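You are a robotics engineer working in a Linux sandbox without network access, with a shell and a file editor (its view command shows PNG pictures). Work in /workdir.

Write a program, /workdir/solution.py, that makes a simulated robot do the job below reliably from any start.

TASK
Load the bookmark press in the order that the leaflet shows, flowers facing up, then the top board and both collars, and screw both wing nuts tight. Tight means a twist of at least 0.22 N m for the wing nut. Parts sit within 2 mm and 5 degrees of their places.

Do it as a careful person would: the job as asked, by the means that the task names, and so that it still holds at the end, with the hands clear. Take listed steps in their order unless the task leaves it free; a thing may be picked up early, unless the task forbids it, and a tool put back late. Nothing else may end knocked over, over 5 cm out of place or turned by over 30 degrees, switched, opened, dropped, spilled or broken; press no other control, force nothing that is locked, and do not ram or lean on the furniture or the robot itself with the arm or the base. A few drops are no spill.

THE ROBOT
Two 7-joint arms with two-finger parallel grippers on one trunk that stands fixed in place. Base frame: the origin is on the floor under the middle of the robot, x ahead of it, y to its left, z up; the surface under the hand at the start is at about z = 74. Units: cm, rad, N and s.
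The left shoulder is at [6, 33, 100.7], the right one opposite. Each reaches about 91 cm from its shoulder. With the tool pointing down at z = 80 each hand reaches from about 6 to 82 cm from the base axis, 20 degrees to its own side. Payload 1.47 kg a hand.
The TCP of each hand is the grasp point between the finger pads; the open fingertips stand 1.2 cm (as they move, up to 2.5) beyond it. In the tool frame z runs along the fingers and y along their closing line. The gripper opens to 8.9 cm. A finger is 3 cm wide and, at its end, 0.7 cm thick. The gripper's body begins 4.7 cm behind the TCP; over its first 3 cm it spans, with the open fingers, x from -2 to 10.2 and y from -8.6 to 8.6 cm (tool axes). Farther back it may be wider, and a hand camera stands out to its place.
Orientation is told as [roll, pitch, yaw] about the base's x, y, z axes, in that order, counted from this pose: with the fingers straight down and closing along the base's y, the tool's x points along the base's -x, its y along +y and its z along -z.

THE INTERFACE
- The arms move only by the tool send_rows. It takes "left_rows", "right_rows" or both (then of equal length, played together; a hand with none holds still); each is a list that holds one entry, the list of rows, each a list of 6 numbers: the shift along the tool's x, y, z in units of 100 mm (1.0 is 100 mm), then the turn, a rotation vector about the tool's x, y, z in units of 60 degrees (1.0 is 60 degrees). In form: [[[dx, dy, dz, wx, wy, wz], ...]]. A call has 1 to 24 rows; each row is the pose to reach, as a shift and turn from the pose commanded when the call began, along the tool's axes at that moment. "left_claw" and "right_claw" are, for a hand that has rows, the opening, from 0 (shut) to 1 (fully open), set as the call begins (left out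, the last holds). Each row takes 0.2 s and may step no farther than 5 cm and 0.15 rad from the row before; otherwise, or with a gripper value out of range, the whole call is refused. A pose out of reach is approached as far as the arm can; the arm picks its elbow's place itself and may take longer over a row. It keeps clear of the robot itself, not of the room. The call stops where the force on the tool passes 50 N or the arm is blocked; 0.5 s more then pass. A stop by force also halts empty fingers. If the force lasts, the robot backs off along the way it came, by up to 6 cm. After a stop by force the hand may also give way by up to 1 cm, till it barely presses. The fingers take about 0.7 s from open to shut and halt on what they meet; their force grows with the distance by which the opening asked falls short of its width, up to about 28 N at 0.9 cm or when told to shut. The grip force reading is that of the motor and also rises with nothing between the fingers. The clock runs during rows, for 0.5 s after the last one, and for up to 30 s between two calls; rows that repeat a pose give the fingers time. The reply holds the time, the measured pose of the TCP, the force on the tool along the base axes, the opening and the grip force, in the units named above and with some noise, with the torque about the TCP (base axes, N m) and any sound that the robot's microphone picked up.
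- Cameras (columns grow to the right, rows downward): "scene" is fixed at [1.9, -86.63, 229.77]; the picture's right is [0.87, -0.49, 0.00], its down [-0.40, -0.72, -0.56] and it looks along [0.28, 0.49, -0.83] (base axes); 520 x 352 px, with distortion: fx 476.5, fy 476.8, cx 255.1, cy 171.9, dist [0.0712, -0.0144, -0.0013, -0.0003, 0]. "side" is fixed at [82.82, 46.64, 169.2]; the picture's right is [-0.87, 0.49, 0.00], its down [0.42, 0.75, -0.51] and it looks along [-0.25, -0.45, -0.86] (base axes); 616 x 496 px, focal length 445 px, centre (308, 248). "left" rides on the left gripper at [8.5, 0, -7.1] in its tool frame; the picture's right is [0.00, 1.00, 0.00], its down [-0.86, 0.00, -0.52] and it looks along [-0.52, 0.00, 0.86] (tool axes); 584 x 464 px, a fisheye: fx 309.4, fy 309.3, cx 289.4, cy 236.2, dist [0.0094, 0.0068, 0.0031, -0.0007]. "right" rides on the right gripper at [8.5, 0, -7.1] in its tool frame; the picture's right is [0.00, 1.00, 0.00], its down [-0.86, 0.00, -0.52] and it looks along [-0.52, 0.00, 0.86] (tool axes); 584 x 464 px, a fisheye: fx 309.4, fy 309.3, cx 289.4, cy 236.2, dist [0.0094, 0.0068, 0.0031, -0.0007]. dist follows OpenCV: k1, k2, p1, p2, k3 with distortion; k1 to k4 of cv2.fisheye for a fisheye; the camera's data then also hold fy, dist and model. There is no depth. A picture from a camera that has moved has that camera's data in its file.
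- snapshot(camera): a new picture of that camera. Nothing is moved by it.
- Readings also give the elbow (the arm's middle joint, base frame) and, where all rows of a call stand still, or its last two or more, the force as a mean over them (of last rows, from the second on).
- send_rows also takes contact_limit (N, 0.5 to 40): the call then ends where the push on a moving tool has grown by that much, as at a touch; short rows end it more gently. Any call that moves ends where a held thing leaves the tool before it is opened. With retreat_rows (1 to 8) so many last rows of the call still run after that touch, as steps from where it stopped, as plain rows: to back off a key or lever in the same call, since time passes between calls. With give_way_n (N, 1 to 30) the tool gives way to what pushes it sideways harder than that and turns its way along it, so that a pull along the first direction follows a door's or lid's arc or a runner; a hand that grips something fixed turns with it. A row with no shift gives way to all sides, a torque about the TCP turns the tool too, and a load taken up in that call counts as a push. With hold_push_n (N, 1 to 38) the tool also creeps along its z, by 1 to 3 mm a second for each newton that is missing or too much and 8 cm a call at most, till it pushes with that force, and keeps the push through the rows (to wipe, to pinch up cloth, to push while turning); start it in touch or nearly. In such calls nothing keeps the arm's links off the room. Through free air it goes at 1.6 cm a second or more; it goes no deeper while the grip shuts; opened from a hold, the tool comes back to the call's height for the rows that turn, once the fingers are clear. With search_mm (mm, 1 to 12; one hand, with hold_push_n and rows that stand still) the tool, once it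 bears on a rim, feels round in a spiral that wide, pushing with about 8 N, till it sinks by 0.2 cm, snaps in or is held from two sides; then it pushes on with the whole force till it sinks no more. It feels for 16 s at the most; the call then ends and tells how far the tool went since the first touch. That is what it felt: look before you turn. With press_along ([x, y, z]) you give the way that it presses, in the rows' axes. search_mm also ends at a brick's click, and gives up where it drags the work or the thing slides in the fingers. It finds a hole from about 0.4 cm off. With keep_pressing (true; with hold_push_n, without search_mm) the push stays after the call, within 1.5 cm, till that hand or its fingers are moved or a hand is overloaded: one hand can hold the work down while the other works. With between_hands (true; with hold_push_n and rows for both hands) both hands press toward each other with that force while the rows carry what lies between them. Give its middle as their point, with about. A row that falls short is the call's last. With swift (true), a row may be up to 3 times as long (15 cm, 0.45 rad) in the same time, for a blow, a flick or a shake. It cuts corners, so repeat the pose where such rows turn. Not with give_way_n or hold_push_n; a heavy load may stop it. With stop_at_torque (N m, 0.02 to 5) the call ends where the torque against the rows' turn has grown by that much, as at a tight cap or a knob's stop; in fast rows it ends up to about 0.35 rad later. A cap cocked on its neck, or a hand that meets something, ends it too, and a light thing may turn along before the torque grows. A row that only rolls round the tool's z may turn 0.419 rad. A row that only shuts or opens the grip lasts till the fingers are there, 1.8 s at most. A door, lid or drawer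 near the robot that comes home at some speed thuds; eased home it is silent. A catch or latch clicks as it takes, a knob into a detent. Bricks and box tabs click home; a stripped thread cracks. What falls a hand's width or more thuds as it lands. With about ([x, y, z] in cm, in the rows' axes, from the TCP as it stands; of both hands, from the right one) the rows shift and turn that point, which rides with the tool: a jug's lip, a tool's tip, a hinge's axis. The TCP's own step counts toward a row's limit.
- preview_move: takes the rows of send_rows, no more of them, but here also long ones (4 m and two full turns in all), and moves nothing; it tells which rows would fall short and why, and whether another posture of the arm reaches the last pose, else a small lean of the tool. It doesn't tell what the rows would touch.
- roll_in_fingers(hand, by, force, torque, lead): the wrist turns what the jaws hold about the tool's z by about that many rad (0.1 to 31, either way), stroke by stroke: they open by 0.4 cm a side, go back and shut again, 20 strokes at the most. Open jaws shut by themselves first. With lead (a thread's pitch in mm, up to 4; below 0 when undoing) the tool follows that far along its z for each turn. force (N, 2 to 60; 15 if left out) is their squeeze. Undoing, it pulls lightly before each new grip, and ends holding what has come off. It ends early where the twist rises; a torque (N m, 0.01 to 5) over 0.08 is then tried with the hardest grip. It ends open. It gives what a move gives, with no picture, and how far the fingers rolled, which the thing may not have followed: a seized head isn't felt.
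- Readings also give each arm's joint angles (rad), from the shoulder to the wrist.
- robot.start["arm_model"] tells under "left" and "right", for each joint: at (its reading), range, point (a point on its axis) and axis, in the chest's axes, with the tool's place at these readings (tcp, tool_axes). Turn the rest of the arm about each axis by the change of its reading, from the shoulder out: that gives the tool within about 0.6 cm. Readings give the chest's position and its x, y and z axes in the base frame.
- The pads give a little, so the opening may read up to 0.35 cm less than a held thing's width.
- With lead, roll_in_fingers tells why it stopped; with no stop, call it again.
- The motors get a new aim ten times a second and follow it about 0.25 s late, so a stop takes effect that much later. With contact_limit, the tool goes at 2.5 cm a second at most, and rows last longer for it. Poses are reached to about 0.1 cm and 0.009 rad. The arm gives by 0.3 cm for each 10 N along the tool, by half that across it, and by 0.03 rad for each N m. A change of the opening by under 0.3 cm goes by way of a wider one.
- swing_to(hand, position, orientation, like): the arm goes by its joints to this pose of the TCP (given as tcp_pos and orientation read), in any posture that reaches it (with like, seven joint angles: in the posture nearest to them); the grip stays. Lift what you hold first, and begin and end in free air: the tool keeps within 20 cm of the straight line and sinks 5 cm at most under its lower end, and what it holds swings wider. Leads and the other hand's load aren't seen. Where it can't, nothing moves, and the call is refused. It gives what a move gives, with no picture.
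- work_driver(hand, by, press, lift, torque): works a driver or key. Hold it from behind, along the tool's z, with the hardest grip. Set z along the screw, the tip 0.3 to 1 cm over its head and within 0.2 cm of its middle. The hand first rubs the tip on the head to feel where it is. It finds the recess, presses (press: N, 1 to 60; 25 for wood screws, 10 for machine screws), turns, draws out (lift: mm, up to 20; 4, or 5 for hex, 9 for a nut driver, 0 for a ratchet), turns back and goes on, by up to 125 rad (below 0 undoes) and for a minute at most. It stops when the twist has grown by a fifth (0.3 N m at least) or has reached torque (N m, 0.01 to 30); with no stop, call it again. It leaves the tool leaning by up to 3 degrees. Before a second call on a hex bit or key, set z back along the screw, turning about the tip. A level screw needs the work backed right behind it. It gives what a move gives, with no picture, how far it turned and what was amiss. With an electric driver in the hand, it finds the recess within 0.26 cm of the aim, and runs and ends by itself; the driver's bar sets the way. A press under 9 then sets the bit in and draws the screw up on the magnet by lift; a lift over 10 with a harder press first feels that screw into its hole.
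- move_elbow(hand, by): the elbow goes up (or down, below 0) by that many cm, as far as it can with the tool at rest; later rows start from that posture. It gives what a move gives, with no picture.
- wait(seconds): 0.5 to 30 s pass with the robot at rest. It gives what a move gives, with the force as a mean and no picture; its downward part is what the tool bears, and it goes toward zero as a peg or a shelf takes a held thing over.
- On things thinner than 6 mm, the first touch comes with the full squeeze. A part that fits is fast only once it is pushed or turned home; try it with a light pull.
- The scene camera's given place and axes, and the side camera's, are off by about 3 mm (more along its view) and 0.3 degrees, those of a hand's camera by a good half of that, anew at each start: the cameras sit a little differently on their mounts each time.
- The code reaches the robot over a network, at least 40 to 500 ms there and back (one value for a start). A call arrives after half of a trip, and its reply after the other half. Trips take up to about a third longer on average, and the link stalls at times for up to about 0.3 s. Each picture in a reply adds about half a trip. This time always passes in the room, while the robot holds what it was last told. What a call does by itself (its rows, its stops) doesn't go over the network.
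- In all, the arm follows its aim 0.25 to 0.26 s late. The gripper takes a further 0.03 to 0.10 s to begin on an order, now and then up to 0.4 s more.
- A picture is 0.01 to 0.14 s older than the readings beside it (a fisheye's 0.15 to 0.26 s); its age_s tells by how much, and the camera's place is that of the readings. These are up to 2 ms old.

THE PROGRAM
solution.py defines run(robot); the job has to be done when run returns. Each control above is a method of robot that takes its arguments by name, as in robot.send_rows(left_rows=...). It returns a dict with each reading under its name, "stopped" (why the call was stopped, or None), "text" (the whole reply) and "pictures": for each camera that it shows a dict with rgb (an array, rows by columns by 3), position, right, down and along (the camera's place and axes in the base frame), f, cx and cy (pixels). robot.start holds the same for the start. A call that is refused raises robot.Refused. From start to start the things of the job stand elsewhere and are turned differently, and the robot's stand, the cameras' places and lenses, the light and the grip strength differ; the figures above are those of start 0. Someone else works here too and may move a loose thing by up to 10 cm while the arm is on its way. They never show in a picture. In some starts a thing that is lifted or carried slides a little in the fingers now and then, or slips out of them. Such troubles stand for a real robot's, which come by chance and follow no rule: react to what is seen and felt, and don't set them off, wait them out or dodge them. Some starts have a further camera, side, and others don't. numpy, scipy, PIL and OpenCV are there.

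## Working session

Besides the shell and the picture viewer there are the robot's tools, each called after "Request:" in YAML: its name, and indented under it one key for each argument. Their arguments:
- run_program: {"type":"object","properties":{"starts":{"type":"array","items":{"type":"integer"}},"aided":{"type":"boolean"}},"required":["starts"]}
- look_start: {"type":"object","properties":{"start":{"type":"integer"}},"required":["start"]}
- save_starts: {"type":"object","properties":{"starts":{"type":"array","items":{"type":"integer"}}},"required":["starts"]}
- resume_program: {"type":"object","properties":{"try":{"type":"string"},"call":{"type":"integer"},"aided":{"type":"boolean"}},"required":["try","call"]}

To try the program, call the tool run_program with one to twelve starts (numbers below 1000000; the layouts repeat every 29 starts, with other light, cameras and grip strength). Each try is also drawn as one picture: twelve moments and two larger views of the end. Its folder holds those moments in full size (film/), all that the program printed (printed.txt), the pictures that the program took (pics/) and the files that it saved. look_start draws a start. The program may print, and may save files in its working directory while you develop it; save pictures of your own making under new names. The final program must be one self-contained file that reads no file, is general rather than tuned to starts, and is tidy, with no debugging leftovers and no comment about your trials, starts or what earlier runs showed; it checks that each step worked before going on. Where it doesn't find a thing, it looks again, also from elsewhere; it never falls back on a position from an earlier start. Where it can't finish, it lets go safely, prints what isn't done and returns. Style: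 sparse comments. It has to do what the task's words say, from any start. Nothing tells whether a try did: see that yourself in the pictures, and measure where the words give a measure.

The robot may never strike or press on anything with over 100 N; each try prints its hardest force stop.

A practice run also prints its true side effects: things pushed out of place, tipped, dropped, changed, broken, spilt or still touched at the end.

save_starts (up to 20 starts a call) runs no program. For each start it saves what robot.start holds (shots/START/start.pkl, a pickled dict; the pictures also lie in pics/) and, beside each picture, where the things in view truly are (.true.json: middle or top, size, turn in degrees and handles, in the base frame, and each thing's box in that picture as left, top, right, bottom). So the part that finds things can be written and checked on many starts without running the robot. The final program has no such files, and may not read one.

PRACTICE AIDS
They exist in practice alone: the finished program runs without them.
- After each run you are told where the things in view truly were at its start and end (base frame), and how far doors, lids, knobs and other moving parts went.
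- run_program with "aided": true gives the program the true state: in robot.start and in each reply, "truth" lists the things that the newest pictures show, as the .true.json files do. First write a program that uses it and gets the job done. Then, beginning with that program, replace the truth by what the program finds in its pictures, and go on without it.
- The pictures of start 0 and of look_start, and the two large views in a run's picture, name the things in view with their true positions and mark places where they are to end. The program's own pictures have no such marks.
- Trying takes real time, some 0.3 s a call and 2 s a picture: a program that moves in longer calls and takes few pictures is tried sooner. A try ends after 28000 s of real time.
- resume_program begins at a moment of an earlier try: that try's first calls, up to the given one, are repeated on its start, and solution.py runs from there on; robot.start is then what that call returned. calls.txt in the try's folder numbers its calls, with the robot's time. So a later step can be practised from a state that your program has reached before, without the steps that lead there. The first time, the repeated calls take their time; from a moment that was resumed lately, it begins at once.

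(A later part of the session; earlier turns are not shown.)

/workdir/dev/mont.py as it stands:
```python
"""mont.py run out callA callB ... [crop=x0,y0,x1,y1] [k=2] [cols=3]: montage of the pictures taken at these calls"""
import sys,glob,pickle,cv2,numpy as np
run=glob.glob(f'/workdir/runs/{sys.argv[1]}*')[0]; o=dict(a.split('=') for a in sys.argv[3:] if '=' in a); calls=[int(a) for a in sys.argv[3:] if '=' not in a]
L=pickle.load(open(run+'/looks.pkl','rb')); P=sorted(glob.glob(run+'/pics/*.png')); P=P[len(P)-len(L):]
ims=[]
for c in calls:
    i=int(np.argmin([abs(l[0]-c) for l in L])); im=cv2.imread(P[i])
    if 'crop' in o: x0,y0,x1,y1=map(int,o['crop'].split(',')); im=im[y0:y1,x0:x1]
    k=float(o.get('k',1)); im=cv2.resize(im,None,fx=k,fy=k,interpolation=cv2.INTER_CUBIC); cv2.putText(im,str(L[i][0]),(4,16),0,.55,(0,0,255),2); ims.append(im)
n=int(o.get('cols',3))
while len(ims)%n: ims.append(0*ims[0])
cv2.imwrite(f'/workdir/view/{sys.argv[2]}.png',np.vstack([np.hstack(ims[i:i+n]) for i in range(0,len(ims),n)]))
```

```bash
cd /workdir; grep -c caught runs/013_start*/log.txt; grep -e 'studs' -e '] lid ' -e 'caught' -e LOST -e draw runs/013_start17/log.txt | cut -c1-170 | head -40; ls runs/013_start8/film; sed -n '/^\[205\]/,/^\[216\]/p' runs/013_start8/log.txt | cut -c1-150
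```

```text
runs/013_start0/log.txt:0
runs/013_start17/log.txt:8
runs/013_start8/log.txt:0
[31] draw [65.769  6.833 73.999] 2.395 [62.074  8.363 73.999] 2.395 right 0.300 [-0.037 -0.     2.458]
[34] lid base [-0.02   0.004  0.021] -0.000 {0:0.938 1:1.000 2:0.938 3:0.000 4:0.938} card
[34] studs [[-0.022  0.014 -0.003] [-0.022  0.02  -0.001]] {0:1.000}
[42] lid base [ 0.213 -0.007 -0.001] 0.002 {0:0.812 1:0.929 2:1.000 3:0.929 4:0.938 5:1.000} card
[42] studs [[ 0.201 -0.014 -0.001] [ 0.201  0.009 -0.   ]] {0:0.938 1:1.000}
[57] lid felt [-0.041  0.16  -0.016] 0.005 {0:1.000 1:1.000 2:0.469 3:0.929 4:0.500 5:0.917} felt
[57] studs [[ 0.014  0.038 -0.001] [ 0.014  0.061 -0.   ]] {0:1.000 1:1.000}
[72] lid pink [-0.019 -0.086  0.013] -0.001 {0:0.906 1:1.000 2:0.938 3:0.000 4:0.917 5:0.833} pink
[72] studs [[-0.033 -0.064 -0.001] [-0.033 -0.056 -0.   ]] {0:1.000 1:0.850}
[87] lid card [ 0.14  -0.049  0.012] 0.005 {0:0.312 1:1.000 2:0.875 3:0.000 4:0.833 5:0.333} card
[89] lid card [0.102 0.019 0.016] 0.005 {0:0.375 1:0.714 2:0.906 3:0.857 4:0.833 5:0.750} card
[89] studs [[ 0.002 -0.022 -0.001] [ 0.002 -0.038 -0.   ]] {0:1.000 1:0.800}
[105] lid white [-0.102  0.038  0.02 ] 0.001 {0:1.000 1:1.000 2:1.000 3:0.929 4:0.667 5:0.917} white
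[105] studs [[-0.057  0.004 -0.001] [-0.057  0.033 -0.   ]] {0:0.938 1:1.000}
[116] lid white [ 0.029  0.066 -0.004] -0.000 {0:1.000 2:1.000 3:0.833 5:1.000} white
[116] studs [[ 0.008 -0.003  0.   ] [ 0.008 -0.027 -0.   ]] {1:1.000}
[122] caught -0.118 [ 0.046 -0.015 -0.013] [-0.    -0.002  0.   ]
[125] lid white [ 0.034 -0.024  0.   ] 0.005 {2:1.000 5:1.000} white
[145] lid white [ 0.045 -0.036 -0.003] 0.002 {2:1.000 3:0.800 5:0.875} white
[165] lid white [-0.04  -0.057 -0.002] 0.001 {0:0.969 1:1.000 2:1.000 4:0.833} white
[165] studs [[ 0.006 -0.108 -0.   ] [ 0.005 -0.014  0.   ]] {0:0.950}
[170] caught 0.004 [-0.014  0.038  0.   ] [-0.     0.003 -0.001]
[173] lid white [ 0.023 -0.073  0.   ] -0.003 {2:1.000 3:0.800 5:0.875} white
[193] lid white [ 0.067 -0.031  0.003] 0.003 {2:1.000 3:0.800 5:0.875} white
[217] lid card [-0.029  0.053  0.012] -0.006 {0:1.000 1:0.929 2:0.938 3:0.857 4:0.750 5:0.833} card
[217] studs [[-0.039  0.084 -0.001] [-0.039  0.016 -0.   ]] {0:1.000 1:0.950}
[229] caught 0.016 [ 0.006  0.072 -0.021] [-0.    -0.    -0.001]
[232] lid card [ 0.064  0.084 -0.009] -0.004 {0:1.000 2:0.900 3:0.333 5:0.750} card
[232] studs [[ 0.012  0.009  0.   ] [ 0.012  0.067 -0.   ]] {1:0.950}
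[238] caught -0.104 [ 0.011  0.056 -0.002] [-0.     0.001  0.   ]
[241] lid card [ 0.013 -0.034 -0.   ] -0.005 {2:1.000 3:0.200 5:0.750} card
[267] lid blue [-0.009  0.18   0.006] -0.001 {0:1.000 1:1.000 2:1.000 3:0.929 4:0.750 5:0.917} blue
[267] studs [[ 0.031  0.041 -0.001] [ 0.031  0.117 -0.   ]] {0:1.000 1:0.950}
[282] lid felt [-0.076  0.03  -0.009] -0.008 {0:0.969 1:1.000 2:0.938 3:0.857 4:0.750 5:0.833} felt
[282] studs [[-0.004 -0.006 -0.001] [-0.004  0.03  -0.   ]] {0:1.000 1:1.000}
[298] lid board [-0.21  -0.084  0.028] 0.008 {0:0.719 1:1.000 2:0.844 3:0.857 4:0.750 5:0.833} board
[298] studs [[-0.079 -0.002 -0.   ] [-0.079 -0.018  0.   ]] {0:1.000 1:1.000}
[311] collar caught [-0.025 -0.013 -0.049]
[345] lid board [ 0.43  -0.201  0.004] 0.001 {0:0.261 2:0.800} board
[365] collar caught [ 0.106 -0.038 -0.   ]
00_0s.png
01_25s.png
02_48s.png
03_88s.png
04_107s.png
05_140s.png
06_168s.png
07_211s.png
08_254s.png
09_316s.png
10_373s.png
11_448s.png
[205]  mv l 4 [71.91 21.21 77.85] err [-0.08  0.03  0.02] op 5.23 F [-0.3  0.1 -0.5] Tz 0.02 {left_claw:0.000}  
[206]  mv l 4 [72.02 21.13 80.17] err [ 0.05 -0.06 -0.16] op 5.23 F [-0.4  0.3 -2. ] Tz -0.02   
[207] held board q 0.927 [0.141 0.069 2.483] rv [ 0.    -0.007  0.   ] {0:0.864 2:1.000 4:1.000}
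[208]  mv l 18 [35.32 -5.6  84.74] err [-0.02 -0.15  0.06] op 5.23 F [ 0.6 -0.3 -1. ] Tz 0.00   
[209] held board q 0.927 [0.144 0.026 2.457] rv [ 0.    -0.01   0.002] {0:0.864 2:1.000 4:1.000}
[209] tip [ 0.05  -0.036 -0.   ] 1.067 1.000
[210]  mv l 9 [35.51 -5.68 82.17] err [ 0.13 -0.15 -0.09] op 5.23 F [-0.3  1.  -0.4] Tz -0.06 {contact_limit:2.500}  
[211] held board q 0.789 [0.14  0.052 2.436] rv [ 0.    -0.014  0.001] {0:0.682 2:0.905 4:0.917}
[212]  mv l 5 [35.5  -5.73 80.88] err [ 0.09 -0.16  0.08] op 5.23 F [0.2 1.7 2.2] Tz -0.26 {contact_limit:4.000}  
[213]  mv l 4 [35.51 -5.69 80.74] err [ 0.08 -0.08 -0.08] op 6.84 F [ 0.3  0.  -0.5] Tz -0.03 {left_claw:0.767}  
[214]  mv l 3 [35.59 -5.56 85.8 ] err [0.04 0.   0.  ] op 8.89 F [ 0.8 -0.4  0.8] Tz 0.00 {left_claw:1.000}  
[215] lid board [-0.092  0.221  0.015] 0.002 {0:0.812 1:0.286 2:1.000 3:0.786 4:0.917 5:0.833} board
[215] tip [-0.116  0.129 -0.   ] 0.519 1.000
[215] studs [[ 0.029  0.08  -0.   ] [ 0.029  0.104  0.   ]] {0:1.000 1:0.900}
[215] DONE board
[215] fetch collar [60.496 -9.246 74.   ] left True cost 0 skew 0.000 [0.    0.    2.672]
[216]  mv l 7 [53.83 -7.99 82.98] err [-6.67  1.26  1.31] op 8.89 F [-0.1 -0.2 -0.4] Tz 0.04 {left_claw:1.000}  
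```

View /workdir/runs/013_start8/film.png

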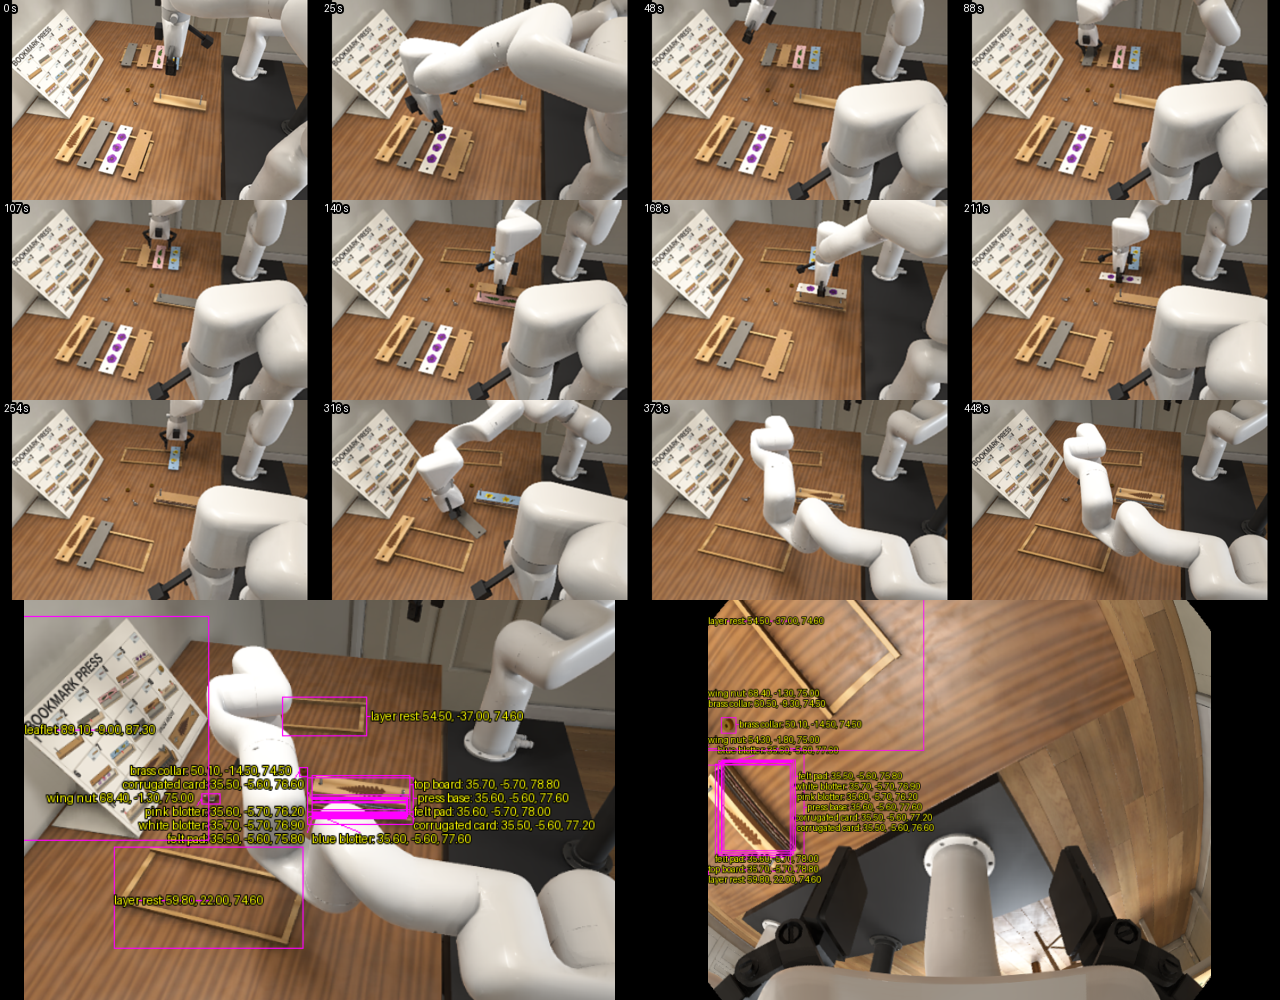

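```bash
cd /workdir; sed -n '/^\[105\] fetch/,/^\[173\]/p' runs/013_start17/log.txt | sed 's/the commanded pose.*//; s/stopped in row.*/STOP/' | cut -c1-170 | head -70
```

```text
[105] fetch card [41.613 33.35  75.209] left True cost 0.000 skew 0 [0.    0.    1.885]
[106]  mv l 17 [41.92 33.28 82.17] err [ 0.31 -0.07  0.08] op 8.89 F [-0.6  0.3 -0.9] Tz 0.00 {left_claw:1.000}  
[107] seen card [41.701 33.29  75.205] [ 0.088 -0.06  -0.004] dyaw -0.002 tilt 0.001 {0:0.969 1:1.000 2:0.875 3:1.000 4:1.000 5:1.000}
[108]  mv l 4 [41.5  33.25 78.6 ] err [-0.2  -0.04 -0.09] op 6.57 F [0.  0.  0.7] Tz 0.00 {left_claw:0.745}  
[109]  mv l 5 [41.49 33.29 77.08] err [-0.21 -0.   -0.01] op 6.57 F [-0.3 -0.5 -0.7] Tz 0.02 {contact_limit:4.000}  
[110]  mv l 4 [41.5  33.29 77.11] err [-0.15 -0.    0.02] op 5.21 F [-0.2  0.9  0. ] Tz -0.02 {left_claw:0.000}  
[111]  mv l 4 [41.47 33.26 79.67] err [-0.14 -0.03  0.08] op 5.21 F [-0.1  1.   0.7] Tz -0.02   
[112] held card q 0.946 [0.042 0.008 1.92 ] rv [ 0.    -0.     0.007] {0:1.000 2:0.917 4:1.000 5:0.917}
[113]  mv l 22 [61.52  8.32 84.15] err [-0.38 -0.05  0.03] op 5.21 F [ 0.6  0.1 -0.2] Tz 0.01   
[114] held card q 0.880 [-0.038  0.06   1.896] rv [ 0.    -0.005  0.005] {0:0.870 2:0.826 4:1.000 5:0.917}
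[114] tip [-0.125  0.104  0.   ] 0.060 0.500
[115]  mv l 5 [64.49 16.86 85.55] err [ 0.14  0.29 -0.25] op 5.21 F [ 0.4  0.6 -0.6] Tz -0.01   
[116] lid white [ 0.029  0.066 -0.004] -0.000 {0:1.000 2:1.000 3:0.833 5:1.000} white
[116] studs [[ 0.008 -0.003  0.   ] [ 0.008 -0.027 -0.   ]] {1:1.000}
[117]  mv l 5 [62.39  8.46 83.99] err [ 0.4   0.09 -0.11] op 5.21 F [-0.8  0.   0.1] Tz 0.01   
[118] held card q 0.913 [-0.056  0.045  1.885] rv [-0.    -0.007  0.005] {0:0.864 2:0.957 4:1.000 5:0.917}
[118] tip [ 0.028  0.    -0.   ] 0.006 0.350
[119]  mv l 2 [61.85  8.48 83.95] err [-0.14  0.13 -0.03] op 5.21 F [ 0.1  0.6 -0.5] Tz -0.02   
[120]  mv l 8 [61.87  8.29 83.09] err [-0.12 -0.06  1.41] op 5.21 F [-0.2  0.6 -0.4] Tz -0.02 {contact_limit:2.500} STOP
[122] held card q 0.931 [-0.01   0.061  1.898] rv [-0.    -0.005  0.004] {0:0.870 2:0.958 4:1.000 5:1.000}
[122] caught -0.118 [ 0.046 -0.015 -0.013] [-0.    -0.002  0.   ]
[123]  mv l 4 [61.86  8.29 85.31] err [-0.13 -0.06  0.13] op 5.21 F [-1.2 -0.4 -0.3] Tz 0.01   
[124]  mv l 3 [64.28 16.32 86.02] err [-0.09 -0.26  0.22] op 5.21 F [-0.5  0.8  0.5] Tz 0.02   
[125] lid white [ 0.034 -0.024  0.   ] 0.005 {2:1.000 5:1.000} white
[125] restage [49.723 31.881 75.2  ]
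[126]  mv l 11 [49.88 31.75 79.01] err [ 0.1  -0.12 -0.09] op 5.21 F [-0.6 -0.5 -0.5] Tz 0.02   
[127] held card q 0.937 [0.008 0.105 1.912] rv [-0.001 -0.003  0.005] {0:0.913 2:0.960 4:1.000 5:0.917}
[128]  mv l 2 [49.86 31.81 78.62] err [ 0.03 -0.07  0.01] op 5.21 F [-0.4  0.3 -0.4] Tz 0.03   
[129]  mv l 6 [49.79 31.92 77.14] err [-0.04  0.04  0.13] op 5.21 F [0.3 0.7 1.1] Tz -0.02 {contact_limit:3} STOP
[131]  mv l 4 [49.78 31.91 77.14] err [-0.04  0.02  0.  ] op 6.74 F [0.3 0.5 0.4] Tz -0.03 {left_claw:0.757}  
[132]  mv l 3 [49.83 31.97 81.22] err [0.02 0.08 0.08] op 6.74 F [-0.2  0.4  0. ] Tz 0.02   
[133]  mv l 11 [61.44  8.15 95.86] err [-0.49 -0.2  -0.14] op 8.88 F [0.7 0.3 0.6] Tz -0.02 {left_claw:1.000}  
[134] fetch card [49.723 31.881 75.2  ] left True cost 0.000 skew 0 [-0.    -0.     1.885]
[135]  mv l 14 [50.39 32.01 81.71] err [ 0.67  0.13 -0.38] op 8.88 F [-0.4  0.3 -1.5] Tz -0.02 {left_claw:1.000}  
[136] seen card [49.789 31.818 75.207] [ 0.066 -0.063  0.006] dyaw -0.006 tilt 0.001 {0:1.000 1:1.000 2:0.938 3:1.000 4:1.000 5:1.000}
[137]  mv l 4 [49.76 31.86 78.89] err [-0.03  0.04  0.2 ] op 6.56 F [-0.1 -0.3  0. ] Tz -0.03 {left_claw:0.745}  
[138]  mv l 6 [49.7  31.74 77.48] err [-0.09 -0.08  0.39] op 6.56 F [-0.4  0.4  0.2] Tz 0.02 {contact_limit:4.000}  
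[139]  mv l 4 [49.73 31.75 77.49] err [-0.04 -0.05  0.01] op 5.22 F [-0.4  1.1  0.3] Tz -0.06 {left_claw:0.000}  
[140]  mv l 4 [49.79 31.89 79.97] err [ 0.03  0.1  -0.01] op 5.22 F [-0.4  0.7 -0.2] Tz 0.01   
[141] held card q 0.921 [ 0.103 -0.014  2.289] rv [ 0.    -0.003 -0.   ] {0:1.000 2:1.000 4:0.833 5:1.000}
[142]  mv l 22 [61.63  8.22 84.38] err [-0.18 -0.11 -0.11] op 5.22 F [ 0.5 -0.3  0. ] Tz -0.02   
[143] held card q 0.914 [0.039 0.063 2.291] rv [ 0.    -0.005 -0.002] {0:1.000 2:0.958 4:0.833 5:1.000}
[143] tip [ 0.043  0.132 -0.   ] 0.187 0.550
[144]  mv l 7 [64.4  16.56 85.74] err [ 0.07  0.05 -0.06] op 5.22 F [ 0.1 -0.1  0.5] Tz -0.02   
[145] lid white [ 0.045 -0.036 -0.003] 0.002 {2:1.000 3:0.800 5:0.875} white
[145] restage [49.723 31.881 75.2  ]
[146]  mv l 11 [49.69 32.08 79.53] err [-0.1   0.16  0.04] op 5.22 F [0.  0.1 0. ] Tz -0.01   
[147] held card q 0.907 [0.091 0.057 2.29 ] rv [-0.    -0.005 -0.001] {0:0.960 2:0.958 4:0.833 5:1.000}
[148]  mv l 2 [49.66 32.   79.01] err [-0.14  0.03  0.02] op 5.22 F [ 0.3 -0.1  0.6] Tz -0.03   
[149]  mv l 6 [49.81 31.96 77.51] err [ 0.01 -0.01  0.12] op 5.22 F [ 0.9 -0.2 -0.2] Tz 0.01 {contact_limit:3} STOP
[151]  mv l 4 [49.81 31.95 77.51] err [ 0.01 -0.02  0.  ] op 6.68 F [ 0.  -0.5  0.5] Tz 0.01 {left_claw:0.758}  
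[152]  mv l 3 [49.76 31.89 81.5 ] err [-0.04 -0.07 -0.01] op 6.68 F [ 0.1  0.3 -0.5] Tz 0.00   
[153]  mv l 11 [61.55  8.24 96.12] err [-0.35 -0.02  0.12] op 8.86 F [ 0.   0.  -0.2] Tz -0.01 {left_claw:1.000}  
[154] fetch card [49.723 31.881 75.2  ] left True cost 0.000 skew 0 [0.    0.    1.885]
[155]  mv l 14 [49.99 31.93 81.95] err [ 0.27  0.05 -0.14] op 8.86 F [-0.4 -0.2 -1. ] Tz -0.03 {left_claw:1.000}  
[156] seen card [49.743 31.776 75.191] [ 0.02  -0.105 -0.01 ] dyaw -0.011 tilt 0.000 {0:1.000 1:1.000 2:1.000 3:1.000 4:1.000 5:0.833}
[157]  mv l 4 [50.16 31.73 78.65] err [ 0.42 -0.05 -0.03] op 6.60 F [ 0.1 -0.2 -0.2] Tz 0.00 {left_claw:0.745}  
[158]  mv l 6 [49.55 31.83 77.19] err [-0.19  0.05  0.11] op 6.60 F [ 0.2 -0.2  0.7] Tz 0.03 {contact_limit:4.000}  
[159]  mv l 4 [49.56 31.83 77.19] err [-0.13  0.04  0.09] op 5.22 F [-0.3  0.5  0.5] Tz 0.00 {left_claw:0.000}  
[160]  mv l 4 [49.65 31.76 79.52] err [-0.01 -0.04 -0.11] op 5.22 F [-0.5  0.  -0.3] Tz 0.02   
[161] held card q 0.914 [ 0.02  -0.002  1.957] rv [-0.    -0.001  0.002] {0:1.000 2:0.958 4:1.000 5:0.833}
[162]  mv l 22 [61.78  7.96 83.84] err [-0.1  -0.31 -0.32] op 5.22 F [ 0.7  0.3 -0.6] Tz -0.02   
[163] held card q 0.910 [-0.034  0.039  1.968] rv [-0.    -0.003  0.004] {0:0.826 2:0.958 4:1.000 5:1.000}
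[163] tip [0.03 0.45 0.  ] 0.003 0.000
[164]  mv l 5 [55.38  1.75 86.36] err [-0.44  0.13  0.56] op 5.22 F [0.  0.  0.2] Tz 0.01   
[165] lid white [-0.04  -0.057 -0.002] 0.001 {0:0.969 1:1.000 2:1.000 4:0.833} white
[165] studs [[ 0.006 -0.108 -0.   ] [ 0.005 -0.014  0.   ]] {0:0.950}
[166]  mv l 6 [62.18  8.37 83.85] err [ 0.2   0.05 -0.32] op 5.22 F [0.3 0.1 0.5] Tz 0.01   
[167] held card q 0.891 [-0.029  0.079  1.956] rv [-0.    -0.     0.001] {0:0.957 2:0.875 4:1.000 5:0.833}
[167] tip [-0.057  0.028 -0.001] 0.962 0.800
```

```bash
cd /workdir; python dev/mont.py 013_start17 a 114 116 119 125 cols=2
```

```text
(no output)
```

View /workdir/view/a.png

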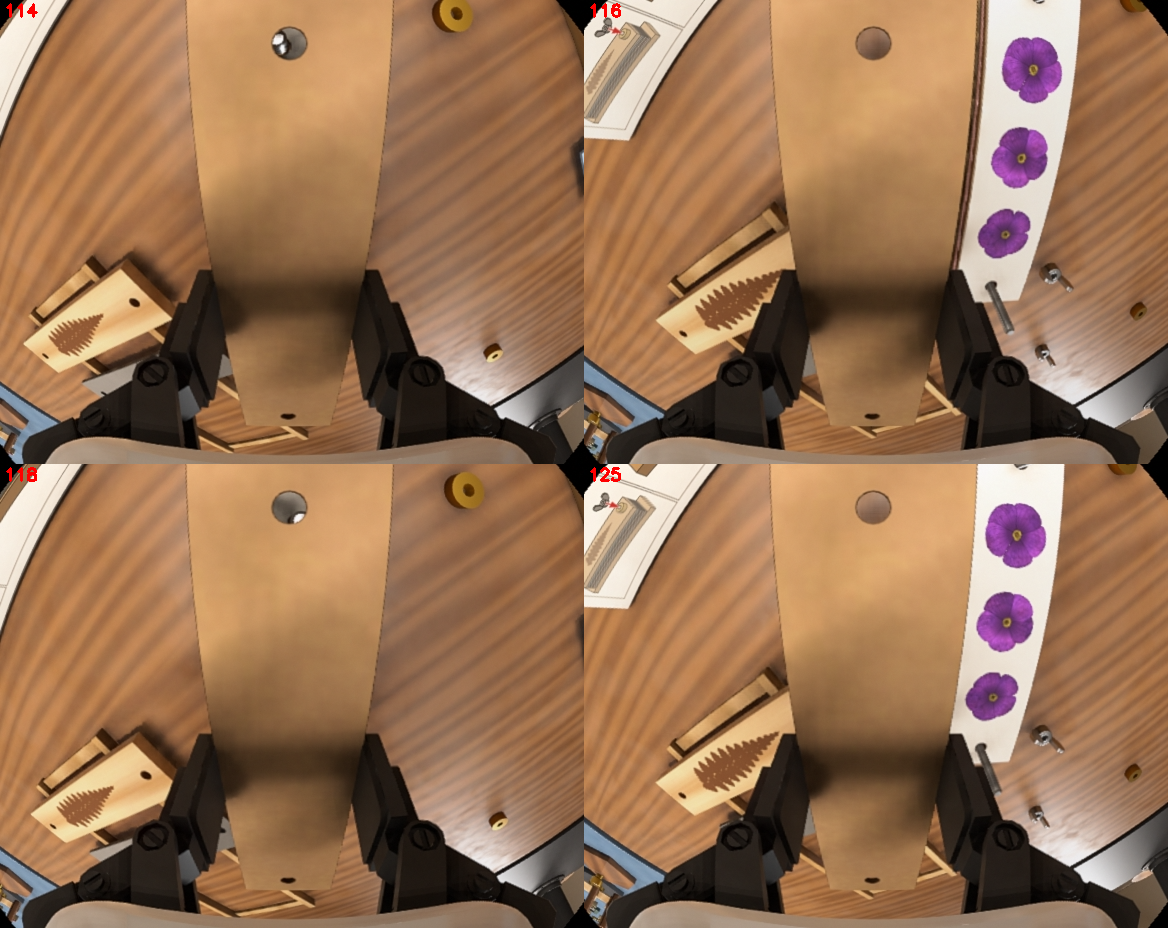

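```bash
cd /workdir; ls; wc -l src/*.py; cat src/a_head.py; cat src/c_arm.py
```

```text
dev
pics
runs
shots
solution.py
src
start0
view
  127 src/a_head.py
  420 src/b_see.py
  200 src/c_arm.py
  630 src/d_job.py
 1377 total
"""Loads the bookmark press and screws its wing nuts tight. Units: cm, rad, N."""
import functools
import itertools

import cv2
import numpy as np
from scipy.spatial.transform import Rotation

TABLE = 74.0
ORDER = ("felt", "pink", "card", "white", "card", "blue", "felt", "board")
SIZE = {
    "base": (23.0, 5.8, 1.6), "board": (20.6, 5.2, 1.2), "felt": (20.6, 5.2, 0.5),
    "card": (20.6, 5.2, 0.4), "pink": (20.6, 5.2, 0.3), "white": (20.6, 5.2, 0.3),
    "blue": (20.6, 5.2, 0.3), "collar": (2.0, 2.0, 1.0), "nut": (3.8, 1.5, 2.1),
    "rest": (13.2, 33.0, 1.2),
}
STUD_X, STUD_R, STUD_TOP, TIP_R, HOLE_R = 8.8, 0.3, 7.3, 0.225, 0.425
TIP_Z = TABLE + STUD_TOP
HUB_R, HUB_TOP, PITCH = 0.735, 0.88, 0.1
RAIL_TOP, RAIL_X, SLOTS = 1.2, 6.2, (-12.3, -4.1, 4.1, 12.3)
FULL_OPENING = 8.86
UP = np.array([0.0, 0.0, 1.0])


class Trouble(Exception):
    """A step that could not be done."""


class Lost(Exception):
    """A part is not where it should be; the argument is where it was last known."""


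def vec(*values):
    return np.array(values, float)


def norm(v):
    return np.linalg.norm(v, axis=-1)


def rot(*v):
    return Rotation.from_rotvec(v).as_matrix()


def rotvec(R):
    return Rotation.from_matrix(R).as_rotvec()


def wrap(angle, period=2 * np.pi):
    return (angle + period / 2) % period - period / 2


def heading(angle):
    return vec(np.cos(angle), np.sin(angle), 0)


def grid(*axes):
    return np.stack(np.meshgrid(*axes, indexing="ij"), -1).reshape(-1, len(axes)).astype(float)


class Pose:
    def __init__(self, p, R=np.eye(3)):
        self.p, self.R = np.array(p, float), R

    def __mul__(self, other):
        return Pose(self.at(other.p), self.R @ other.R)

    def at(self, points):
        return np.asarray(points) @ self.R.T + self.p

    def local(self, points):
        return (np.asarray(points) - self.p) @ self.R

    def inv(self):
        return Pose(-self.p @ self.R, self.R.T)

    def moved(self, shift):
        return Pose(self.p + shift, self.R)

    def raised_to(self, z):
        return Pose([self.p[0], self.p[1], z], self.R)

    @property
    def yaw(self):
        return np.arctan2(self.R[1, 0], self.R[0, 0])

    @property
    def tilt(self):
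        return np.arccos(min(1.0, abs(self.R[2, 2])))


def level(x, y, z, yaw=0.0):
    return Pose([x, y, z], rot(0, 0, yaw))


def pointing_down(p, head, lean=0.0, roll=0.0):
    """Tool pose with its camera toward `head` and its fingers leaning that way."""
    return Pose(p, rot(0, 0, head) @ rot(0, -lean, 0) @ rot(np.pi + roll, 0, 0))


def fingertip(opening):
    return np.interp(opening, [0, 1.1, 2.2, 3.63, 5.32, 6.65, 8.88], [2.46, 2.53, 2.52, 2.43, 2.22, 1.94, 1.22])


class Thing:
    """A part, posed by the middle of its underside."""

    def __init__(self, kind, pose, score=0.0):
        self.kind, self.pose, self.score = kind, pose, score

    @property
    def size(self):
        return SIZE[self.kind]

    @property
    def small(self):
        return self.kind in ("collar", "nut")

    def body(self, step=0.6, grow=0.0):
        length, width, height = self.size
        axes = [np.linspace(-d / 2 - grow, d / 2 + grow, int(d / step) + 2) for d in (length, width)]
        return self.pose.at(grid(*axes, [0, height]))

    def covers(self, point, grow=0.0):
        return (abs(self.pose.local(point)[..., :2]) < np.array(self.size[:2]) / 2 + grow).all(-1)


# ---------------------------------------------------------------- moving


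GIVE = 0.03


def head_and_lean(R):
    axis = np.cross(-UP, R[:, 2])
    lean = axis / (norm(axis) + 1e-12) * np.arctan2(norm(axis), -R[2, 2])
    x = rot(*-lean) @ R[:, 0]
    return np.arctan2(x[1], x[0]), lean


class Arm:
    def __init__(self, robot, side):
        self.robot, self.side, self.reply = robot, side, robot.start
        self.sign = 1 if side == "left" else -1
        self.shoulder = vec(6, 33 * self.sign, 100.7)
        self.home = pointing_down([27, 46 * self.sign, 102], 0.55 * self.sign)
        self.fix = np.zeros(6)
        self.aim = self.pose
        self.held, self.held_width = None, 0.0

    def reading(self, name):
        return np.array(self.reply[f"{self.side}_{name}"], float)

    @property
    def pose(self):
        turn = Rotation.from_euler("xyz", self.reading("orientation")).as_matrix()
        return Pose(self.reading("tcp_pos"), turn @ np.diag([-1.0, 1, -1]))

    @property
    def opening(self):
        return float(self.reading("opening"))

    def bearing(self, p):
        return np.arctan2(p[..., 1] - self.shoulder[1], p[..., 0] - self.shoulder[0])

    def twist(self, p, R):
        """The last joint's angle, nearly: how far the camera is turned from pointing away from the shoulder."""
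        return wrap(np.arctan2(R[..., 1, 0], R[..., 0, 0]) - self.bearing(p))

    def spare_reach(self, p, R):
        z = R[..., 2]
        wrist = p - 24.7 * z - self.shoulder
        along = (wrist * z).sum(-1)
        return 64.88 - np.hypot(along, norm(wrist - along[..., None] * z) - 7.6)

    def reaches(self, p, R, spare=0.7):
        return (self.spare_reach(p, R) > spare) & (abs(self.twist(p, R)) < 2.5) & (norm((p - self.shoulder)[..., :2]) > 24)

    def steps(self, start, end, stride=4.5):
        """A straight way, on which the wrist turns the way that keeps it from its stop."""
        ends = []
        for pose in (start, end):
            head, lean = head_and_lean(pose.R)
            ends.append(np.r_[pose.p, self.bearing(pose.p) + wrap(head - self.bearing(pose.p)), lean])
        change = ends[1] - ends[0]
        count = int(np.ceil(max(1, norm(change[:3]) / stride, (abs(change[3]) + norm(change[4:])) / 0.14)))
        way = ends[0] + change * np.arange(1, count + 1)[:, None] / count
        return [Pose(q[:3], rot(*q[4:]) @ pointing_down(q[:3], q[3]).R) for q in way]

    def follow(self, aim):
        """Keeps track of the commanded pose, from which rows count. The readings scatter about it."""
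        off = self.pose.p - aim.p
        share = np.where(abs(off) > 0.3, 1.0, 0.25)
        if self.reply["stopped"]:
            share[2] = 1.0
        turned = norm(rotvec(self.pose.R @ aim.R.T)) > 0.012
        self.aim = Pose(aim.p + share * off, self.pose.R if turned else aim.R)

    def play(self, poses, opening=None, **options):
        """Sends the poses as rows; gives the reason if the call was stopped."""
        if opening is not None:
            options[f"{self.side}_claw"] = float(np.clip(opening / FULL_OPENING, 0, 1))
        for first in range(0, len(poses), 24):
            part = poses[first:first + 24]
            rows = [np.r_[row.p / 10, rotvec(row.R) / (np.pi / 3)].tolist() for row in (self.aim.inv() * p for p in part)]
            self.reply = self.robot.send_rows(**{f"{self.side}_rows": [rows]}, **options)
            debug_move(self, part, options)  #DBG
            self.follow(part[-1])
            if "hold_push_n" in options:
                self.aim = self.aim.raised_to(self.pose.p[2] - GIVE * self.reading("ft_force")[2])
            stopped = self.reply["stopped"]
            if self.held and (stopped or self.opening < 0.7 * self.held_width):
                self.check_hold()
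            if stopped:
                return stopped
        return None

    def rest(self, seconds=0.5):
        self.reply = self.robot.wait(seconds=seconds)

    def check_hold(self):
        self.rest()
        if self.opening < (0.15 if self.held.small else 4):
            where, self.held = (self.pose * self.held.pose).p, None
            raise Lost(where)

    def go(self, *corners, opening=None, stride=4.5, **options):
        poses = [self.aim]
        for corner in corners:
            poses += self.steps(poses[-1], corner, stride) + [corner]
        return self.play(poses[1:], opening, **options)

    def rise(self, height, **options):
        return self.go(self.aim.moved(height * UP), **options)

    def feel_to(self, *corners, limit=4.0):
        """Moves slowly and stops at a touch."""
        return self.go(*corners, stride=0.4, contact_limit=limit)

    def set_jaws(self, opening):
        self.play([self.aim] * 4, opening)

    def let_go(self, opening):
        self.held = None
        self.set_jaws(opening)

    def swing_home(self):
        euler = Rotation.from_matrix(self.home.R @ np.diag([-1.0, 1, -1])).as_euler("xyz")
        self.reply = self.robot.swing_to(hand=self.side, position=self.home.p.tolist(), orientation=euler.tolist(),
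                                         like=[-0.55, 0, 0, 2, 0, 1.2, 0])
        self.follow(self.home)

    def look(self):
        picture = self.robot.snapshot(camera=self.side)["pictures"][self.side]
        debug_look(self)  #DBG
        return View(picture, self.fix, self.pose, self.opening)


def hand_boxes(opening, held=None):
    """The gripper, and what it holds, as boxes: (pose in the tool's axes, low corner, high corner)."""
    tip, inner = fingertip(opening), opening / 2
    boxes = [([-2.2, -8.6, -8], [2.2, 8.6, -4.7]), ([0, -4.5, -12], [10.2, 4.5, -4.7]), ([-5, -6, -27], [9, 6, -7.7]),
             ([-1.6, -inner - 2.2, -5], [1.6, inner + 2.2, tip - 3.7]),
             ([-1.5, inner, -4], [1.5, inner + 0.75, tip]), ([-1.5, -inner - 0.75, -4], [1.5, -inner, tip])]
    boxes = [(Pose([0, 0, 0]), vec(*low), vec(*high)) for low, high in boxes]
    return boxes + [part_box(held)] if held else boxes


def part_box(thing):
    half = np.array(thing.size[:2]) / 2
    return thing.pose, np.r_[-half, 0], np.r_[half, STUD_TOP]


def clearance(tool, boxes, cloud):
    """The least distance from the boxes, riding on the tool, to the points of the cloud."""
    near = tool.local(cloud[(abs(cloud[:, :2] - tool.p[:2]) < 26).all(1)])
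    gaps = [9.0]
    for pose, low, high in boxes if len(near) else ():
        points = pose.local(near)
        gaps.append(norm(np.maximum(np.maximum(low - points, points - high), 0)).min())
    return min(gaps)


def finger_corners(opening):
    return grid([-1.5, 1.5], [-opening / 2 - 0.7, -opening / 2, opening / 2, opening / 2 + 0.7], [fingertip(opening)])


class Grip:
    """A way to hold a part: the tool's pose in the part's axes. Only a plain one will do to fit the part."""

    def __init__(self, kind, cost, head, lean=0.0, roll=0.0, skew=0.0, offset=0.0, depth=0.0):
        length, width, height = SIZE[kind]
        across = {"collar": 2.0, "nut": 3.8 if abs(skew) > 1 else 1.4}.get(kind, width)
        self.kind, self.cost, self.skew = kind, cost, skew
        self.width = across
        self.plain = lean <= (0.2 if length > 5 else 0) and abs(offset) <= 2.5 and not (roll or skew)
        if length > 5:
            self.opening = min(FULL_OPENING, (width + 3 * abs(np.sin(skew))) / np.cos(skew) + 1.4)
        else:
            self.opening = 5.6 if skew else across + 2.0
        R = pointing_down([0, 0, 0], head + skew, lean, roll).R
        bite = R @ vec(-1.5 * min(1, lean / 0.6), 0, fingertip(across))
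        lowest = (grid([-1.5], [-across / 2, across / 2], [fingertip(across)]) @ R.T)[:, 2].max()
        self.pose = Pose([offset - bite[0], -bite[1], height - depth - lowest], R)
        self.feet = self.pose.at(np.r_[finger_corners(across), finger_corners(self.opening)])


@functools.lru_cache(None)
def grips(kind):
    """All the grips for a kind of part, the best first."""
    leans, height = (0, 0.1, 0.2, 0.35, 0.5, 0.65, 0.8, 0.95), SIZE[kind][2]
    if kind == "collar":
        ways = [Grip(kind, 4 * lean, head, lean, depth=0.85) for head in np.arange(24) * np.pi / 12 for lean in leans]
    elif kind == "nut":
        ways = [Grip(kind, 4 * lean + 3 * abs(skew), head, lean, skew=skew, depth=1.9) for head in (0, np.pi)
                for lean in leans for skew in (0, 0.25, -0.25, 0.5, -0.5, 1.35, -1.35, 1.57, -1.57)]
    else:
        depths = (height - 0.2, 0.65, 0.35) if height > 1 else (height + 0.35, height - 0.03)
        ways = [Grip(kind, 3 * lean + 9 * abs(roll) + 7 * abs(skew) + 0.2 * abs(offset) + 2 * (depths[0] - depth),
                     head, lean, roll, skew, offset, depth)
                for head, lean, roll, skew, offset, depth in itertools.product(
                    (0, np.pi), leans, (0, 0.08, -0.08, 0.2, -0.2), (0, 0.2, -0.2, 0.4, -0.4, 0.55, -0.55),
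                    (0, 2.3, -2.3, 4.5, -4.5, 6.5, -6.5), depths)]
    ways.sort(key=lambda way: way.cost)
    return ways, np.array([way.pose.p for way in ways]), np.array([way.pose.R for way in ways])
```

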